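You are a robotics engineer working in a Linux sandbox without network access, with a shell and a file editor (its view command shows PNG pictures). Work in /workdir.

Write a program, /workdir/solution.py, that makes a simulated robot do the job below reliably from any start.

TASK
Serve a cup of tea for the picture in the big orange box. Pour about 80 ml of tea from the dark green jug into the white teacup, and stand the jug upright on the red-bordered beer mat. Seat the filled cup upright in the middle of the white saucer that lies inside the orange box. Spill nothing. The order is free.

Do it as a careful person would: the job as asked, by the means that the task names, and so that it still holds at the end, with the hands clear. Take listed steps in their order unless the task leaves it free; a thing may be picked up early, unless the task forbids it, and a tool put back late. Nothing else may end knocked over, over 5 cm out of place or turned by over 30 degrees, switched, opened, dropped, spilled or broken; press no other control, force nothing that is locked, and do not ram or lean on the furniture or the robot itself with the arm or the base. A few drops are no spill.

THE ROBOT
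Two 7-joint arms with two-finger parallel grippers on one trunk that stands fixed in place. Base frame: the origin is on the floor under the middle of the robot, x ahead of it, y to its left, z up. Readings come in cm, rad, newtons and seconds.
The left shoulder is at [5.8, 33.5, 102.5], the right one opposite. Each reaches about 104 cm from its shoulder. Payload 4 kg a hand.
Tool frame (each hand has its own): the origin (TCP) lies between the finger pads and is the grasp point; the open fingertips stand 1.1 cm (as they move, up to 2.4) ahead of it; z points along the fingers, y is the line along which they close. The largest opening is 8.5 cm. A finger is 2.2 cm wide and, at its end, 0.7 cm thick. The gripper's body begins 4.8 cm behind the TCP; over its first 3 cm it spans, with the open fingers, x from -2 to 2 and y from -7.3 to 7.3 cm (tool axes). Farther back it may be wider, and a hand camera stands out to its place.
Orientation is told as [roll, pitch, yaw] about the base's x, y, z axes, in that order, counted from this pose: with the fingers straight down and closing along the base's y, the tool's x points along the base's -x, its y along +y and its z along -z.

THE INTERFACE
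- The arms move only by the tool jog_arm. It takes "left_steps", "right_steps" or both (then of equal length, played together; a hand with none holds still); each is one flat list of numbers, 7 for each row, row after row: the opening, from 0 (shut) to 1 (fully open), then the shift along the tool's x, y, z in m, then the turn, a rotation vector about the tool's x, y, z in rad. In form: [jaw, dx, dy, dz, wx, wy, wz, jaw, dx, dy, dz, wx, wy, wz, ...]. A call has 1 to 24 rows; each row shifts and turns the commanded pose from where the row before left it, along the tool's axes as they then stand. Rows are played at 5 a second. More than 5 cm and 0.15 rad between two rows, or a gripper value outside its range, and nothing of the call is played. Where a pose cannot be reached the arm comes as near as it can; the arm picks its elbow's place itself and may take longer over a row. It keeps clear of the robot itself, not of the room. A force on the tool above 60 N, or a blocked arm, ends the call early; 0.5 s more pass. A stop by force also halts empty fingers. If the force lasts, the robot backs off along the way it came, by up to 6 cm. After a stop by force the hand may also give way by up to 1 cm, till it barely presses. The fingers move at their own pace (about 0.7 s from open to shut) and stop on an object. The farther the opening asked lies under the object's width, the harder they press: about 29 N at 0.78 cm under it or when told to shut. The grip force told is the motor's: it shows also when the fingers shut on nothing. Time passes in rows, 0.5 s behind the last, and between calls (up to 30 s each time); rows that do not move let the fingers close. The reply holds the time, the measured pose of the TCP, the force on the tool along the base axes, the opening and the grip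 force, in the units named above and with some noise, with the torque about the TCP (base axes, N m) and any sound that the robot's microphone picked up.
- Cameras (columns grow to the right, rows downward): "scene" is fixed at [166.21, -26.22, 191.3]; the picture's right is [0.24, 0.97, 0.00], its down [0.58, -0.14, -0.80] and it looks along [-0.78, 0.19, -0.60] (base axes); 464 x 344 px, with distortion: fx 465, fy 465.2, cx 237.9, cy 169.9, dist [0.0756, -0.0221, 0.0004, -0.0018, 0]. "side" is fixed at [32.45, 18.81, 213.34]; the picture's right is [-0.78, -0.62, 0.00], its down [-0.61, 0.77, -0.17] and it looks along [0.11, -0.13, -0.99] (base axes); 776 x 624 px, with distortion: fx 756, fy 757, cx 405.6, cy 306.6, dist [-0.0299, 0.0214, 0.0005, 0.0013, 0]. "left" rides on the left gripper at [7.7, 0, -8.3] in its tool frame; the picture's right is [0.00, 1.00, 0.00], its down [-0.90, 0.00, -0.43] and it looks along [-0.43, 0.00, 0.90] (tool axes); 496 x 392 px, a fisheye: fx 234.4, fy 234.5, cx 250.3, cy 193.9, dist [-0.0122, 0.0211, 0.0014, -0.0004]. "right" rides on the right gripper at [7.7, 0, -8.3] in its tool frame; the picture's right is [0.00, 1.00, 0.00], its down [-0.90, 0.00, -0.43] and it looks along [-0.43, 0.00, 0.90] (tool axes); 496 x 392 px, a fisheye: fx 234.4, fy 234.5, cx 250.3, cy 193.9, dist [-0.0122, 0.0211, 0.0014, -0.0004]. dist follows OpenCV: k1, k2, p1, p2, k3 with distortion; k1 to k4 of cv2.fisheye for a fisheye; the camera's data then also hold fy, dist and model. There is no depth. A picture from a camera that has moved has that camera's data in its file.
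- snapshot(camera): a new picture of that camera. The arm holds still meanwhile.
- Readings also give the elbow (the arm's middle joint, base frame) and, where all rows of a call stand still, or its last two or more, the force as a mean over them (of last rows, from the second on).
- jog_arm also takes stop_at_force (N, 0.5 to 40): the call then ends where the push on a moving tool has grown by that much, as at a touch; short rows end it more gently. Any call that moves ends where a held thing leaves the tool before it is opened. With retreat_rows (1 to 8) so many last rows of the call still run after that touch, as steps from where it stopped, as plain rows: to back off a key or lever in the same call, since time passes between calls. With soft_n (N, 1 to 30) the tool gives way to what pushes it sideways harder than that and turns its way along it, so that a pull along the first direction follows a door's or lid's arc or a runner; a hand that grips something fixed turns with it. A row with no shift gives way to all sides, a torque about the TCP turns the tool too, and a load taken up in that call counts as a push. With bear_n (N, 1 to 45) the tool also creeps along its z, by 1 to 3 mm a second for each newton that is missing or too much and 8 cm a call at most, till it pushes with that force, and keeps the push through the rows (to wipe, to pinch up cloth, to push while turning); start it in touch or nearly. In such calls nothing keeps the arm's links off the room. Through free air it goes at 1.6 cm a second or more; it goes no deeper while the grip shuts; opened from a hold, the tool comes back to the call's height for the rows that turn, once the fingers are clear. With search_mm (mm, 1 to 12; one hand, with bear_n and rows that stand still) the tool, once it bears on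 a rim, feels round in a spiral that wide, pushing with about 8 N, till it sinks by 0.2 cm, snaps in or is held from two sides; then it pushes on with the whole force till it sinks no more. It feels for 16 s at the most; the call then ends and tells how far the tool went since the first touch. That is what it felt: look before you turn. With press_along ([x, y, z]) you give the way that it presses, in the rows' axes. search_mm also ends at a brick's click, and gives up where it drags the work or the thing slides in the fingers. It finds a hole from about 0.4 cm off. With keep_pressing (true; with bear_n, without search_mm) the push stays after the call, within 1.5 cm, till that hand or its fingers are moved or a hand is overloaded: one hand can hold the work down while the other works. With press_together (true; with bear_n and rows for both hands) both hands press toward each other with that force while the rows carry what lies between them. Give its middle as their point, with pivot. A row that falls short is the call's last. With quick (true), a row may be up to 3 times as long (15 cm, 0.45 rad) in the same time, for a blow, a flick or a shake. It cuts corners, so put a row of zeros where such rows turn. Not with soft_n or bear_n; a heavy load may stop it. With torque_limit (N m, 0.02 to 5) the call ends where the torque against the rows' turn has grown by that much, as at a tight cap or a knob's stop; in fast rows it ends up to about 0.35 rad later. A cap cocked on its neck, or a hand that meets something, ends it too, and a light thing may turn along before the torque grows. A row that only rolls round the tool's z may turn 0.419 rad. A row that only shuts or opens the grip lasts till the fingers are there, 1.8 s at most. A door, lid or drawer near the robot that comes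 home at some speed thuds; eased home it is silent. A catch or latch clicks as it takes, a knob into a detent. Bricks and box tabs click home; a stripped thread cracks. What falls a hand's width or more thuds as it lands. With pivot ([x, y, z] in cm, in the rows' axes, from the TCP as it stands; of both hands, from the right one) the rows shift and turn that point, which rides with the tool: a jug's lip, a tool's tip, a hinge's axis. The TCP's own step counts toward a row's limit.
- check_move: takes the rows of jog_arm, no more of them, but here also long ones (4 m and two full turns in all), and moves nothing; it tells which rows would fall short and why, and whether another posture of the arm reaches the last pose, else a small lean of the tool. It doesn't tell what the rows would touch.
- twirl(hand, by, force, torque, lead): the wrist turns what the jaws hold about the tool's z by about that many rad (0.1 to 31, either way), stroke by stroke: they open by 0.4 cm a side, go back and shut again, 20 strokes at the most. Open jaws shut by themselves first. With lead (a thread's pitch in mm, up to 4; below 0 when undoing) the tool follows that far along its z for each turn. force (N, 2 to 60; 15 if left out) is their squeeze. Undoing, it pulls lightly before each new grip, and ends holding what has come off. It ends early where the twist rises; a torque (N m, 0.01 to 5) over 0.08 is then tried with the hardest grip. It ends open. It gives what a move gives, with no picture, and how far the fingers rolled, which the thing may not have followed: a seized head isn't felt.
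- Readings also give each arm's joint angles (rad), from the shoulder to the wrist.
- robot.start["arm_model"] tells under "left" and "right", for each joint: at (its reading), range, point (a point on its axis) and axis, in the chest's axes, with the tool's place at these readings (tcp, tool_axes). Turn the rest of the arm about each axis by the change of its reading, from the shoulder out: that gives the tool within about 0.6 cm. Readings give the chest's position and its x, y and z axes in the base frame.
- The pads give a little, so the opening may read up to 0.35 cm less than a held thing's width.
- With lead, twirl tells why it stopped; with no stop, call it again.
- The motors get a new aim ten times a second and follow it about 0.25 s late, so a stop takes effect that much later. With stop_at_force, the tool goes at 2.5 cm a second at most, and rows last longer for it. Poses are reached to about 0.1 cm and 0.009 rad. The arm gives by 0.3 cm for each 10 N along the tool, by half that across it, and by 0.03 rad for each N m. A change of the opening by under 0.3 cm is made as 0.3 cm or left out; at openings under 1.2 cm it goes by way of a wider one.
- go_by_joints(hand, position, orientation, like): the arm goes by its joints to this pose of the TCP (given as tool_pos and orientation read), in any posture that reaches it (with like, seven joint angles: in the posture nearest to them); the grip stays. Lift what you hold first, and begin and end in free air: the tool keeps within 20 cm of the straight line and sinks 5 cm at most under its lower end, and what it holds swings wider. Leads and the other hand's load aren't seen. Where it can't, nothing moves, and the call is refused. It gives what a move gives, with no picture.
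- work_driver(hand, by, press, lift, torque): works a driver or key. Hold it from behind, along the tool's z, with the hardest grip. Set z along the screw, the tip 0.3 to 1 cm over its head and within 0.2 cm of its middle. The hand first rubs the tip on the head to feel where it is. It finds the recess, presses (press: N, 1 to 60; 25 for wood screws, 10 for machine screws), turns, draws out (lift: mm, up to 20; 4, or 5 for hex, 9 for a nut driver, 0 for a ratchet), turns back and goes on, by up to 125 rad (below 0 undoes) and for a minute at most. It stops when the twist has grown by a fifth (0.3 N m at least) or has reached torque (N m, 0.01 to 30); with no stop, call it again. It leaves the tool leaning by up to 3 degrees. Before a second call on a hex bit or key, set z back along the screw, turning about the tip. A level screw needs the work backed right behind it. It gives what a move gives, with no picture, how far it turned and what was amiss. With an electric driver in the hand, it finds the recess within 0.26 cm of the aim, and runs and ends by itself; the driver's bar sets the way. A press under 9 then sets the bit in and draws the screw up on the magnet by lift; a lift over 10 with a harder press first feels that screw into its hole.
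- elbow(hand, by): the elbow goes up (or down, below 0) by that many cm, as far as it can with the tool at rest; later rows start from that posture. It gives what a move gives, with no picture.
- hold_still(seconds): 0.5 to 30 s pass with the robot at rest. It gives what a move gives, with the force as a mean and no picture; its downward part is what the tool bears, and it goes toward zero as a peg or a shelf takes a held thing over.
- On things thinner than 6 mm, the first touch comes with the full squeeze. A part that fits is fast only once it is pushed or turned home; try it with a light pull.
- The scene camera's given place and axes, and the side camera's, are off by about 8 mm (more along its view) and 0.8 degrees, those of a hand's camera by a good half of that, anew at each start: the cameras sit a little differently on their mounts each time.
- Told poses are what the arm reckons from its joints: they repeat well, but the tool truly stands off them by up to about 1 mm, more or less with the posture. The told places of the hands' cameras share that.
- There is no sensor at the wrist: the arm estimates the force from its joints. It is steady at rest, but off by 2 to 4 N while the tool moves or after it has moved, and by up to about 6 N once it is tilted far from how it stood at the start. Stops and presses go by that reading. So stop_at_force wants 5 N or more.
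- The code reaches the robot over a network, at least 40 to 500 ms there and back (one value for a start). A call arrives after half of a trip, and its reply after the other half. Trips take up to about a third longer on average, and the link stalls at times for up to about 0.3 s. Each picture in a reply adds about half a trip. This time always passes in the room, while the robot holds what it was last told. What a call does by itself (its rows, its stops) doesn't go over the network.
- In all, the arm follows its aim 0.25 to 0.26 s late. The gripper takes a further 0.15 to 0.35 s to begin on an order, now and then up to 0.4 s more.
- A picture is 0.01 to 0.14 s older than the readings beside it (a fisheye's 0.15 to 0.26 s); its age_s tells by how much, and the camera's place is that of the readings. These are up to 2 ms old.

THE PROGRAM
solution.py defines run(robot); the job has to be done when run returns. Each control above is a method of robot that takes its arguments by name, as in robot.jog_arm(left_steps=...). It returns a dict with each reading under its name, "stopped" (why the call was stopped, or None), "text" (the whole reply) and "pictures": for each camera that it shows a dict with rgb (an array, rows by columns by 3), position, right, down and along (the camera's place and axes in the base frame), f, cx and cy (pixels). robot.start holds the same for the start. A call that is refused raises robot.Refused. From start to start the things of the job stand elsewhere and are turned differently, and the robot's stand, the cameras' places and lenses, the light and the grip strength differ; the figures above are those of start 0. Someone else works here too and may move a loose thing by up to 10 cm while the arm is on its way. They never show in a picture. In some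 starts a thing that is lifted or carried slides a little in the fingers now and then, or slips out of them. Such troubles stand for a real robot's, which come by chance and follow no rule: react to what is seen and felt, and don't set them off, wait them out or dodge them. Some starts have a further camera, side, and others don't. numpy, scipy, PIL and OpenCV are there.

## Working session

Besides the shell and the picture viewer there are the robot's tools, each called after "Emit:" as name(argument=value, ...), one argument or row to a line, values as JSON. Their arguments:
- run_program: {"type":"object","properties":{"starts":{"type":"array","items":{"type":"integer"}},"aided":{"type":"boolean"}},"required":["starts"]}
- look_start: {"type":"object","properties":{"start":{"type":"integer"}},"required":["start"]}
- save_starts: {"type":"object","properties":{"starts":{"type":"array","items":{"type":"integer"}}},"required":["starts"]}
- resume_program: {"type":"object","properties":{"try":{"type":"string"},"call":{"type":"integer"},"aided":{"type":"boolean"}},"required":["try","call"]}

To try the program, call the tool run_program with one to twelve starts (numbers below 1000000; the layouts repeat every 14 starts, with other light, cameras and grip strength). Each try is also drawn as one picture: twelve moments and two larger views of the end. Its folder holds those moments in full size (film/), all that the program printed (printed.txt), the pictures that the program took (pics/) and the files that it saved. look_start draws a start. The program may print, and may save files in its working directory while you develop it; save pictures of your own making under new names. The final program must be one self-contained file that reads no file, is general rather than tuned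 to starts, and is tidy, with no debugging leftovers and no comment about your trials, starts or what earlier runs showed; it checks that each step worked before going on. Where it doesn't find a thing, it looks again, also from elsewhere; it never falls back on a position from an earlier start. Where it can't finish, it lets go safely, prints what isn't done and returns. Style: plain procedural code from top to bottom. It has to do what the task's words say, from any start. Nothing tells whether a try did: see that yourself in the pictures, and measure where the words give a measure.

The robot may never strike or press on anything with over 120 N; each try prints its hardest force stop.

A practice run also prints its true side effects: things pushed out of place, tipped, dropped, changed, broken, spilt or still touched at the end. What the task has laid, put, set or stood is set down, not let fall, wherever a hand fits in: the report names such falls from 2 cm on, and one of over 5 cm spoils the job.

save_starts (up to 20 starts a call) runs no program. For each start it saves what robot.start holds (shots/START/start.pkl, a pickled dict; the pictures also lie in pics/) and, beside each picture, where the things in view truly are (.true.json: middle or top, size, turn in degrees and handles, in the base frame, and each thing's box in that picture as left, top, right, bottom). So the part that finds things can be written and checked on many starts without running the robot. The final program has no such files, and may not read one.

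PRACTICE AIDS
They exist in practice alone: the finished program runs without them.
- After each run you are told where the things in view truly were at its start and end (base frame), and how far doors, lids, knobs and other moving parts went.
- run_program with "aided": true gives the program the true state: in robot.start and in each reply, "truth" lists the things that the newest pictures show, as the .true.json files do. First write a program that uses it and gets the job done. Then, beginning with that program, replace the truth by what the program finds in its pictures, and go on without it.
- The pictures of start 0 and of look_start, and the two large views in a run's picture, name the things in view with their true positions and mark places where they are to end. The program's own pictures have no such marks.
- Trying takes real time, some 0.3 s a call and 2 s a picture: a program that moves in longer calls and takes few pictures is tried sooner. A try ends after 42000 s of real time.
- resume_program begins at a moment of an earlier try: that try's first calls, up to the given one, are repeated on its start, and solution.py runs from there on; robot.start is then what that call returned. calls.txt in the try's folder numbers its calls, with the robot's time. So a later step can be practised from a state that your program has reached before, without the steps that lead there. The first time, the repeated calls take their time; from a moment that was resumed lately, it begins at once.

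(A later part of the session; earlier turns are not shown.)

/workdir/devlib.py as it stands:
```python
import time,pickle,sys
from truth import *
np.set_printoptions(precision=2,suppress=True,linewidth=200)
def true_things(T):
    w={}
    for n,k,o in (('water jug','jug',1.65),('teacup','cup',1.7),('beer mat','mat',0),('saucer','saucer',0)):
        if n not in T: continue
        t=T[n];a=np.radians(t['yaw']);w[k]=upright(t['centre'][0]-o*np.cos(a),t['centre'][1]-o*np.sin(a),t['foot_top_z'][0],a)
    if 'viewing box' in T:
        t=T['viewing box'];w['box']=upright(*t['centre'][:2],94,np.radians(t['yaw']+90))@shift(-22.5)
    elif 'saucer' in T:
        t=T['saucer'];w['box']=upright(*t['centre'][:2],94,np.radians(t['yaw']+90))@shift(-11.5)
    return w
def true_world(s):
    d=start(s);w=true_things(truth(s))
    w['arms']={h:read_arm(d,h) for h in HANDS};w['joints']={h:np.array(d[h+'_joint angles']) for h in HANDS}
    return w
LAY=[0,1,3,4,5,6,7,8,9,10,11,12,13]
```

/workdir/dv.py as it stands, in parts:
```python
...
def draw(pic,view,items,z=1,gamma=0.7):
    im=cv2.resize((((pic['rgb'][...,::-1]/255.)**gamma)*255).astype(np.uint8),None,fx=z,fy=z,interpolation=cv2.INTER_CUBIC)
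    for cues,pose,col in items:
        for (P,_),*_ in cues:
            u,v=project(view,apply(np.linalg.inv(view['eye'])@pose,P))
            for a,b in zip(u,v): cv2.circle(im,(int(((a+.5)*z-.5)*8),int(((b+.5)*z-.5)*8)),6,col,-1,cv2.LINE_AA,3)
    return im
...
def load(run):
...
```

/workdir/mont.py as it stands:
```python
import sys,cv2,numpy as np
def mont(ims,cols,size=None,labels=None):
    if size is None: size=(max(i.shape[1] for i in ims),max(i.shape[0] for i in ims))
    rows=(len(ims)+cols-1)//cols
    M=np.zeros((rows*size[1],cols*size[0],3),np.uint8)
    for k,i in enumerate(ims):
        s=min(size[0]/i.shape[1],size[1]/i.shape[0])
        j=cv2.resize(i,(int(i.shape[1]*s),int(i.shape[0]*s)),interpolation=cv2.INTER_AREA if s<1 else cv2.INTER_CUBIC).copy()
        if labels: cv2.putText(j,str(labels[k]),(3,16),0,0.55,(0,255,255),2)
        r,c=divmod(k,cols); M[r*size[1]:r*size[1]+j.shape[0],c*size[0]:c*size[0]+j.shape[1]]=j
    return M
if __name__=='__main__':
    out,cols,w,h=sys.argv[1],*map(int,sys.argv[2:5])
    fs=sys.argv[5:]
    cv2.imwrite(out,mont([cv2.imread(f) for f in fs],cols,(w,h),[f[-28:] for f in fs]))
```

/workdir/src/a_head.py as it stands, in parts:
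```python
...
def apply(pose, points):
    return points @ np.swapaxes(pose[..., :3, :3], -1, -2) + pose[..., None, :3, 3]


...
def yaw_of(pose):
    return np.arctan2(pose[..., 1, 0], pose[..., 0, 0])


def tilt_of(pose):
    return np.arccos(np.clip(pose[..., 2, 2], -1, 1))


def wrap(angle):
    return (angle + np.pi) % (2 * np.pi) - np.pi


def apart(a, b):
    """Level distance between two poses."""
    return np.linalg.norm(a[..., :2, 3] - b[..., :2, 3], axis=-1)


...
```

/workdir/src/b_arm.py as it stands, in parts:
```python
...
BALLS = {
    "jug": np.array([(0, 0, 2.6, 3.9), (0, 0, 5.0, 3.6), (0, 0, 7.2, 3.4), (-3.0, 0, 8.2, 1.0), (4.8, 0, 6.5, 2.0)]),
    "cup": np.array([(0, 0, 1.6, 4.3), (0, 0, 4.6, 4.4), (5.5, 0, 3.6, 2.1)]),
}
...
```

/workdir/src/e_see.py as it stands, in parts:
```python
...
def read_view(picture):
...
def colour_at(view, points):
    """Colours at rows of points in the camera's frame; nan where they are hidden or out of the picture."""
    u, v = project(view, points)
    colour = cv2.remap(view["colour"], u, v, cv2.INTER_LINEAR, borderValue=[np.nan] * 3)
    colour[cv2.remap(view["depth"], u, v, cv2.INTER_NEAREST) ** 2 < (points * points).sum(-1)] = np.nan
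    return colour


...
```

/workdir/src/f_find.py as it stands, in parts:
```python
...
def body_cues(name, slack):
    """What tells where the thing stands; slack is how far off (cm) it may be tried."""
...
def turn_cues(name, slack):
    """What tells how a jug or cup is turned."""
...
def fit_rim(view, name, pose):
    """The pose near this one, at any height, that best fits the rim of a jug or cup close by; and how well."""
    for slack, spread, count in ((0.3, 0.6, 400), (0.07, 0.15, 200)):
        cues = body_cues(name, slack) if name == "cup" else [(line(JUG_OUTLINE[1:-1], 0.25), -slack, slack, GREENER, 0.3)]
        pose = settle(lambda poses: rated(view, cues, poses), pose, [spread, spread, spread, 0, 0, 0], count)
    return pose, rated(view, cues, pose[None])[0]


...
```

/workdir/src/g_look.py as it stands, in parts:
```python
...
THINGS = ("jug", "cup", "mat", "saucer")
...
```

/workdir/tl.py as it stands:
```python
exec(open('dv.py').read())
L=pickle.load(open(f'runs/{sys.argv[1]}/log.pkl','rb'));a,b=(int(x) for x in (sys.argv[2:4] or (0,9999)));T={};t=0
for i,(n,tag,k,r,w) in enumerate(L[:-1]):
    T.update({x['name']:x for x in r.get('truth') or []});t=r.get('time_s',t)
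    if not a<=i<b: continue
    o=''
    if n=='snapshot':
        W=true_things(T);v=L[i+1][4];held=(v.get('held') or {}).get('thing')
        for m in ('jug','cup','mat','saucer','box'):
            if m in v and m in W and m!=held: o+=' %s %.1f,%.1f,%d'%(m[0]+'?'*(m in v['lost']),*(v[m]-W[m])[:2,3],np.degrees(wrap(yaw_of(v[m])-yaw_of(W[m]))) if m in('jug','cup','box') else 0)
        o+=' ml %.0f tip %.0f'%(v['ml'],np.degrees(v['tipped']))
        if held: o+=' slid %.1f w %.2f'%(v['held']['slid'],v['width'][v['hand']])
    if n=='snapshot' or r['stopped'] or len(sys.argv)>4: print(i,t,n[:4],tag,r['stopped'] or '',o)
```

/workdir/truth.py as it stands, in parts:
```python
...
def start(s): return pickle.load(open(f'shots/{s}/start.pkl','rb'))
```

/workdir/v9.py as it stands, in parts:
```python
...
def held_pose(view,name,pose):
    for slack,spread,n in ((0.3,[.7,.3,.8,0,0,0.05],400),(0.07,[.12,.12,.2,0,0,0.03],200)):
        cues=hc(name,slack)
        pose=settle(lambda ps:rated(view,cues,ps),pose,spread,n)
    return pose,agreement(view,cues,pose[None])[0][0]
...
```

Emit:
run_program(
  starts=[0,1,3,4,6,8,9,10,11,13,19,26],
  aided=true,
)

```text
start 0: the program ran to its end; ended at 408 s after 194 calls; force stops 0; side effects: none; picture: runs/017_start0/film.png
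truly, at the start (base frame, cm): water jug middle [58.2, 35.6, 98.3], turned -57.0 degrees; teacup middle [59.6, 11.2, 97.1], turned -170.0 degrees; beer mat middle [80.0, 5.6, 94.1], turned -59.0 degrees; saucer middle [62.0, -34.0, 101.6], turned -90.0 degrees; viewing box middle [73.0, -34.0, 116.4], turned -90.0 degrees
truly, at the end (base frame, cm): water jug middle [79.2, 7.1, 98.5], turned 118.0 degrees; teacup middle [61.3, -35.3, 104.0], turned -104.0 degrees; beer mat middle [80.0, 5.6, 94.1], turned -59.0 degrees; saucer middle [62.0, -34.0, 101.6], turned -90.0 degrees
The left hand is to move the jug.
The left hand is to pour the jug.
The left hand is to serve the cup.
   [133 jog_arm pick 280.4] stopped in row 10 (left hand): the force on the tool changed by as much as was asked; the commanded pose now lies on the row's line, as far along as the tool got ["stopped in row 10 (left hand): the force on the tool changed by as much as was asked; the commanded pose now lies on the row's line, as far along as the tool got"]
Trouble: the left hand was stopped: stopped in row 10 (left hand): the force on the tool changed by as much as was asked; the commanded pose now lies on the row's line, as far along as the tool got
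The left hand is to serve the cup.
Trouble: the cup does not stand as it did
The left hand is to serve the cup.
   [144 jog_arm pick 307.3] stopped in row 10 (left hand): the force on the tool changed by as much as was asked; the commanded pose now lies on the row's line, as far along as the tool got ["stopped in row 10 (left hand): the force on the tool changed by as much as was asked; the commanded pose now lies on the row's line, as far along as the tool got"]
Trouble: the left hand was stopped: stopped in row 10 (left hand): the force on the tool changed by as much as was asked; the commanded pose now lies on the row's line, as far along as the tool got
The left hand is to serve the cup.
Trouble: the cup does not stand as it did
The left hand is to serve the cup.
Done, with about 79 ml of tea in the cup.
calls 196 pics 65 real 1943

start 1: the program ran to its end; ended at 271 s after 106 calls; force stops 0; side effects: none; picture: runs/017_start1/film.png
truly, at the start (base frame, cm): water jug middle [36.6, 18.4, 98.3], turned 0.0 degrees; teacup middle [55.2, 8.7, 97.1], turned -98.0 degrees; beer mat middle [72.3, 30.0, 94.1], turned -57.0 degrees; saucer middle [42.0, -35.7, 101.6], turned -90.0 degrees; viewing box middle [53.0, -35.7, 116.4], turned -90.0 degrees
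truly, at the end (base frame, cm): water jug middle [63.4, 17.1, 98.7], turned 44.0 degrees; teacup middle [55.2, 8.7, 97.1], turned -98.0 degrees; beer mat middle [72.3, 30.0, 94.1], turned -57.0 degrees; saucer middle [41.4, -38.2, 101.6], turned -87.0 degrees
The left hand is to pour the jug.
Trouble: the jug has slid in the fingers
The left hand is to pour the jug.
Trouble: the jug has slid in the fingers
Trouble: the arms find no way to handle the jug
Trouble: the arms find no way to handle the jug
Trouble: the arms find no way to handle the jug
Trouble: the arms find no way to handle the jug
Trouble: the arms find no way to handle the jug
Trouble: the arms find no way to handle the jug
Trouble: the arms find no way to handle the jug
Trouble: the arms find no way to handle the jug
Trouble: the arms find no way to handle the jug
Trouble: the arms find no way to handle the jug
Trouble: the arms find no way to handle the jug
Trouble: the arms find no way to handle the jug
Trouble: the arms find no way to handle the jug
Trouble: the arms find no way to handle the jug
Trouble: the arms find no way to handle the jug
Trouble: the arms find no way to handle the jug
Trouble: the arms find no way to handle the jug
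Trouble: the arms find no way to handle the jug
Not done: the cup holds about 0 ml of tea; the jug does not stand on the beer mat; the cup does not sit in the middle of the saucer
calls 108 pics 23 real 730

start 3: the program ran to its end; ended at 206 s after 94 calls; force stops 0; side effects: none; picture: runs/017_start3/film.png
truly, at the start (base frame, cm): water jug middle [22.8, 38.2, 98.3], turned -143.0 degrees; teacup middle [42.5, 24.5, 97.1], turned -135.0 degrees; beer mat middle [25.2, 55.2, 94.1], turned 29.0 degrees; saucer middle [75.4, -1.9, 101.6], turned -45.0 degrees
truly, at the end (base frame, cm): water jug middle [51.0, 33.7, 98.3], turned 56.0 degrees; teacup middle [42.5, 24.5, 97.1], turned -135.0 degrees; beer mat middle [25.2, 55.2, 94.1], turned 29.0 degrees; saucer middle [75.4, -1.9, 101.6], turned -45.0 degrees
The left hand is to pour the jug.
Trouble: the jug has slid in the fingers
Trouble: the arms find no way to handle the jug
Trouble: the arms find no way to handle the jug
Trouble: the arms find no way to handle the jug
Trouble: the arms find no way to handle the jug
Trouble: the arms find no way to handle the jug
Trouble: the arms find no way to handle the jug
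Trouble: the arms find no way to handle the jug
Trouble: the arms find no way to handle the jug
Trouble: the arms find no way to handle the jug
Trouble: the arms find no way to handle the jug
Trouble: the arms find no way to handle the jug
Trouble: the arms find no way to handle the jug
Trouble: the arms find no way to handle the jug
Trouble: the arms find no way to handle the jug
Trouble: the arms find no way to handle the jug
Trouble: the arms find no way to handle the jug
Trouble: the arms find no way to handle the jug
Trouble: the arms find no way to handle the jug
Trouble: the arms find no way to handle the jug
Not done: the jug does not stand on the beer mat; the cup does not sit in the middle of the saucer
calls 96 pics 27 real 1281

start 4: the program ran to its end; ended at 367 s after 173 calls; force stops 0; side effects: none; picture: runs/017_start4/film.png
truly, at the start (base frame, cm): water jug middle [55.4, -15.2, 98.3], turned 64.0 degrees; teacup middle [35.3, -24.8, 97.1], turned -27.0 degrees; beer mat middle [48.2, -46.5, 94.1], turned -20.0 degrees; saucer middle [7.2, -66.4, 101.6], turned -135.0 degrees; viewing box middle [14.9, -74.2, 116.4], turned -135.0 degrees
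truly, at the end (base frame, cm): water jug middle [48.4, -44.7, 98.5], turned 99.0 degrees; teacup middle [8.7, -64.8, 104.0], turned 29.0 degrees; beer mat middle [48.2, -46.5, 94.1], turned -20.0 degrees; saucer middle [7.2, -66.4, 101.6], turned -135.0 degrees; viewing box middle [14.9, -74.2, 116.4], turned -135.0 degrees
The left hand is to move the jug.
The right hand is to pour the jug.
   REFUSED [59] pick/travel/swing it found no way there; nothing moved [-2.56 -0.48 -0.81  0.83  0.49  1.79 -0.09] [-2.6  -0.74 -1.18  0.6   0.54  1.84 -0.12]
The right hand is to serve the cup.
Done, with about 81 ml of tea in the cup.
calls 174 pics 50 real 1149

start 6: the program ran to its end; ended at 367 s after 179 calls; force stops 0; side effects: none; picture: runs/017_start6/film.png
truly, at the start (base frame, cm): water jug middle [24.2, 66.9, 98.3], turned -153.0 degrees; teacup middle [41.8, 32.3, 97.1], turned -135.0 degrees; beer mat middle [31.8, 60.2, 94.1], turned -42.0 degrees; saucer middle [74.7, 5.9, 101.6], turned -45.0 degrees
truly, at the end (base frame, cm): water jug middle [30.6, 61.1, 98.5], turned 138.0 degrees; teacup middle [73.8, 4.9, 104.0], turned -132.0 degrees; beer mat middle [31.8, 60.2, 94.1], turned -42.0 degrees; saucer middle [74.7, 5.9, 101.6], turned -45.0 degrees
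The left hand is to move the cup.
The left hand is to pour the jug.
Trouble: the jug does not stand as it did
The left hand is to pour the jug.
The right hand is to serve the cup.
The left hand is to move the jug.
Trouble: the jug does not stand as it did
Done, with about 83 ml of tea in the cup.
calls 181 pics 54 real 1687

start 8: the program ran to its end; ended at 286 s after 145 calls; force stops 0; side effects: none; picture: runs/017_start8/film.png
truly, at the start (base frame, cm): water jug middle [19.9, 46.2, 98.3], turned 154.0 degrees; teacup middle [38.0, 49.8, 97.1], turned -135.0 degrees; beer mat middle [18.0, 67.5, 94.1], turned 5.0 degrees; saucer middle [68.9, 11.7, 101.6], turned -45.0 degrees; viewing box middle [76.7, 19.5, 116.4], turned -45.0 degrees
truly, at the end (base frame, cm): water jug middle [16.6, 67.4, 98.5], turned 171.0 degrees; teacup middle [67.1, 12.0, 104.0], turned 172.0 degrees; beer mat middle [18.0, 67.5, 94.1], turned 5.0 degrees; saucer middle [68.9, 11.7, 101.6], turned -45.0 degrees
The left hand is to pour the jug.
The left hand is to serve the cup.
The left hand is to move the jug.
Trouble: the jug does not stand as it did
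Done, with about 91 ml of tea in the cup.
calls 147 pics 46 real 1554

start 9: the program ran to its end; ended at 370 s after 183 calls; force stops 0; side effects: none; picture: runs/017_start9/film.png
truly, at the start (base frame, cm): water jug middle [18.6, 63.2, 98.3], turned -159.0 degrees; teacup middle [34.2, 48.5, 97.1], turned -163.0 degrees; beer mat middle [34.4, 89.4, 94.1], turned 29.0 degrees; saucer middle [58.7, 21.9, 101.6], turned -45.0 degrees; viewing box middle [66.5, 29.7, 116.4], turned -45.0 degrees
truly, at the end (base frame, cm): water jug middle [33.3, 90.1, 98.5], turned 148.0 degrees; teacup middle [56.9, 21.4, 104.0], turned -161.0 degrees; beer mat middle [34.4, 89.4, 94.1], turned 29.0 degrees; saucer middle [58.7, 21.9, 101.6], turned -45.0 degrees
The left hand is to move the cup.
The left hand is to pour the jug.
The left hand is to serve the cup.
The left hand is to move the jug.
Trouble: the jug does not stand as it did
The left hand is to move the jug.
Trouble: the jug does not stand as it did
Done, with about 79 ml of tea in the cup.
calls 185 pics 59 real 1737

start 10: the program ran to its end; ended at 682 s after 337 calls; force stops 0; side effects: none; picture: runs/017_start10/film.png
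truly, at the start (base frame, cm): water jug middle [71.9, 45.1, 98.3], turned 168.0 degrees; teacup middle [53.3, 13.6, 97.1], turned 22.0 degrees; beer mat middle [74.8, 16.5, 94.1], turned 83.0 degrees; saucer middle [58.2, -30.0, 101.6], turned -90.0 degrees; viewing box middle [69.2, -30.0, 116.4], turned -90.0 degrees
truly, at the end (base frame, cm): water jug middle [75.0, 18.0, 98.5], turned 81.0 degrees; teacup middle [59.3, -31.0, 104.0], turned -51.0 degrees; beer mat middle [74.8, 16.5, 94.1], turned 83.0 degrees; saucer middle [58.2, -30.0, 101.6], turned -90.0 degrees
The right hand is to move the cup.
The left hand is to pour the jug.
Trouble: no longer in sight: cup
The left hand is to pour the jug.
The right hand is to serve the cup.
Trouble: no way on with the cup
The left hand is to move the jug.
Trouble: the jug does not stand as it did
The left hand is to move the cup.
The right hand is to serve the cup.
Trouble: no longer in sight: saucer
Trouble: the right arm did not reach its posture: None
The right hand is to serve the cup.
Done, with about 84 ml of tea in the cup.
calls 339 pics 93 real 2393

start 11: the program ran to its end; ended at 307 s after 144 calls; force stops 0; side effects: none; picture: runs/017_start11/film.png
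truly, at the start (base frame, cm): water jug middle [58.0, 14.7, 98.3], turned -168.0 degrees; teacup middle [41.1, 3.9, 97.1], turned -77.0 degrees; beer mat middle [55.6, 3.6, 94.1], turned -29.0 degrees; saucer middle [45.8, -35.0, 101.6], turned -90.0 degrees; viewing box middle [56.8, -35.0, 116.4], turned -90.0 degrees
truly, at the end (base frame, cm): water jug middle [56.5, 5.0, 98.5], turned 58.0 degrees; teacup middle [46.0, -36.7, 104.0], turned -93.0 degrees; beer mat middle [55.6, 3.6, 94.1], turned -29.0 degrees; saucer middle [45.8, -35.0, 101.6], turned -90.0 degrees
The left hand is to pour the jug.
Trouble: no clear way for the left arm
The left hand is to pour the jug.
The right hand is to serve the cup.
Done, with about 82 ml of tea in the cup.
calls 146 pics 45 real 1610

start 13: the program ran to its end; ended at 476 s after 220 calls; force stops 0; side effects: none; picture: runs/017_start13/film.png
truly, at the start (base frame, cm): water jug middle [55.2, -5.1, 98.3], turned -91.0 degrees; teacup middle [37.7, -38.2, 97.1], turned -66.0 degrees; beer mat middle [61.9, -25.5, 94.1], turned -65.0 degrees; saucer middle [5.3, -68.2, 101.6], turned -135.0 degrees
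truly, at the end (base frame, cm): water jug middle [61.7, -24.0, 98.5], turned 102.0 degrees; teacup middle [5.2, -69.8, 104.0], turned -95.0 degrees; beer mat middle [61.9, -25.5, 94.1], turned -65.0 degrees; saucer middle [5.4, -68.2, 101.6], turned -135.0 degrees
The right hand is to pour the jug.
   [27 go_by_joints pick/travel/swing 68.2] None ['the right upper arm leant on something, up to 14 N']
Trouble: the jug does not stand as it did
The left hand is to move the cup.
   [29 go_by_joints take_turn/park/travel/swing 85.9] None ['the right upper arm leant on something, up to 13 N']
The right hand is to pour the jug.
The right hand is to serve the cup.
The right hand is to move the jug.
Trouble: the right arm did not reach its posture: None
The right hand is to move the jug.
Trouble: the right arm did not reach its posture: None
The right hand is to move the jug.
Trouble: the jug does not stand as it did
Trouble: the right arm did not reach its posture: None
Done, with about 90 ml of tea in the cup.
calls 222 pics 69 real 2010

start 19: the program ran to its end; ended at 393 s after 174 calls; force stops 0; side effects: none; picture: runs/017_start19/film.png
truly, at the start (base frame, cm): water jug middle [62.0, 28.9, 98.3], turned 136.0 degrees; teacup middle [52.3, 5.0, 97.1], turned -157.0 degrees; beer mat middle [83.2, 0.1, 94.1], turned -85.0 degrees; saucer middle [57.0, -45.8, 101.6], turned -90.0 degrees; viewing box middle [68.0, -45.8, 116.4], turned -90.0 degrees
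truly, at the end (base frame, cm): water jug middle [82.0, 1.2, 98.5], turned 133.0 degrees; teacup middle [56.0, -46.8, 104.0], turned -124.0 degrees; beer mat middle [83.2, 0.1, 94.1], turned -85.0 degrees; saucer middle [57.0, -45.8, 101.6], turned -90.0 degrees
truly, parts that move: left pump handle turns from 0 (shut) to 48 (open) degrees: -0 at the start, -0 to -0 on the way, -0 at the end
The left hand is to pour the jug.
Trouble: the jug has slid in the fingers
The left hand is to move the jug.
The right hand is to serve the cup.
The left hand is to move the jug.
Trouble: the jug does not stand as it did
Done, with about 87 ml of tea in the cup.
calls 176 pics 48 real 1709

start 26: the program ran to its end; ended at 407 s after 200 calls; force stops 0; side effects: none; picture: runs/017_start26/film.png
truly, at the start (base frame, cm): water jug middle [11.0, 58.0, 98.3], turned 143.0 degrees; teacup middle [41.7, 51.9, 97.1], turned -129.0 degrees; beer mat middle [25.6, 59.8, 94.1], turned -117.0 degrees; saucer middle [68.0, 5.6, 101.6], turned -45.0 degrees; viewing box middle [75.7, 13.4, 116.4], turned -45.0 degrees
truly, at the end (base frame, cm): water jug middle [24.1, 60.5, 98.5], turned 154.0 degrees; teacup middle [66.3, 5.2, 104.0], turned -161.0 degrees; beer mat middle [25.6, 59.8, 94.1], turned -117.0 degrees; saucer middle [68.0, 5.6, 101.6], turned -45.0 degrees
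The left hand is to pour the jug.
Trouble: the jug has slid in the fingers
The left hand is to pour the jug.
Trouble: the jug has slid in the fingers
The left hand is to pour the jug.
Trouble: the jug has slid in the fingers
The left hand is to pour the jug.
The right hand is to serve the cup.
Done, with about 89 ml of tea in the cup.
calls 202 pics 56 real 1792
```

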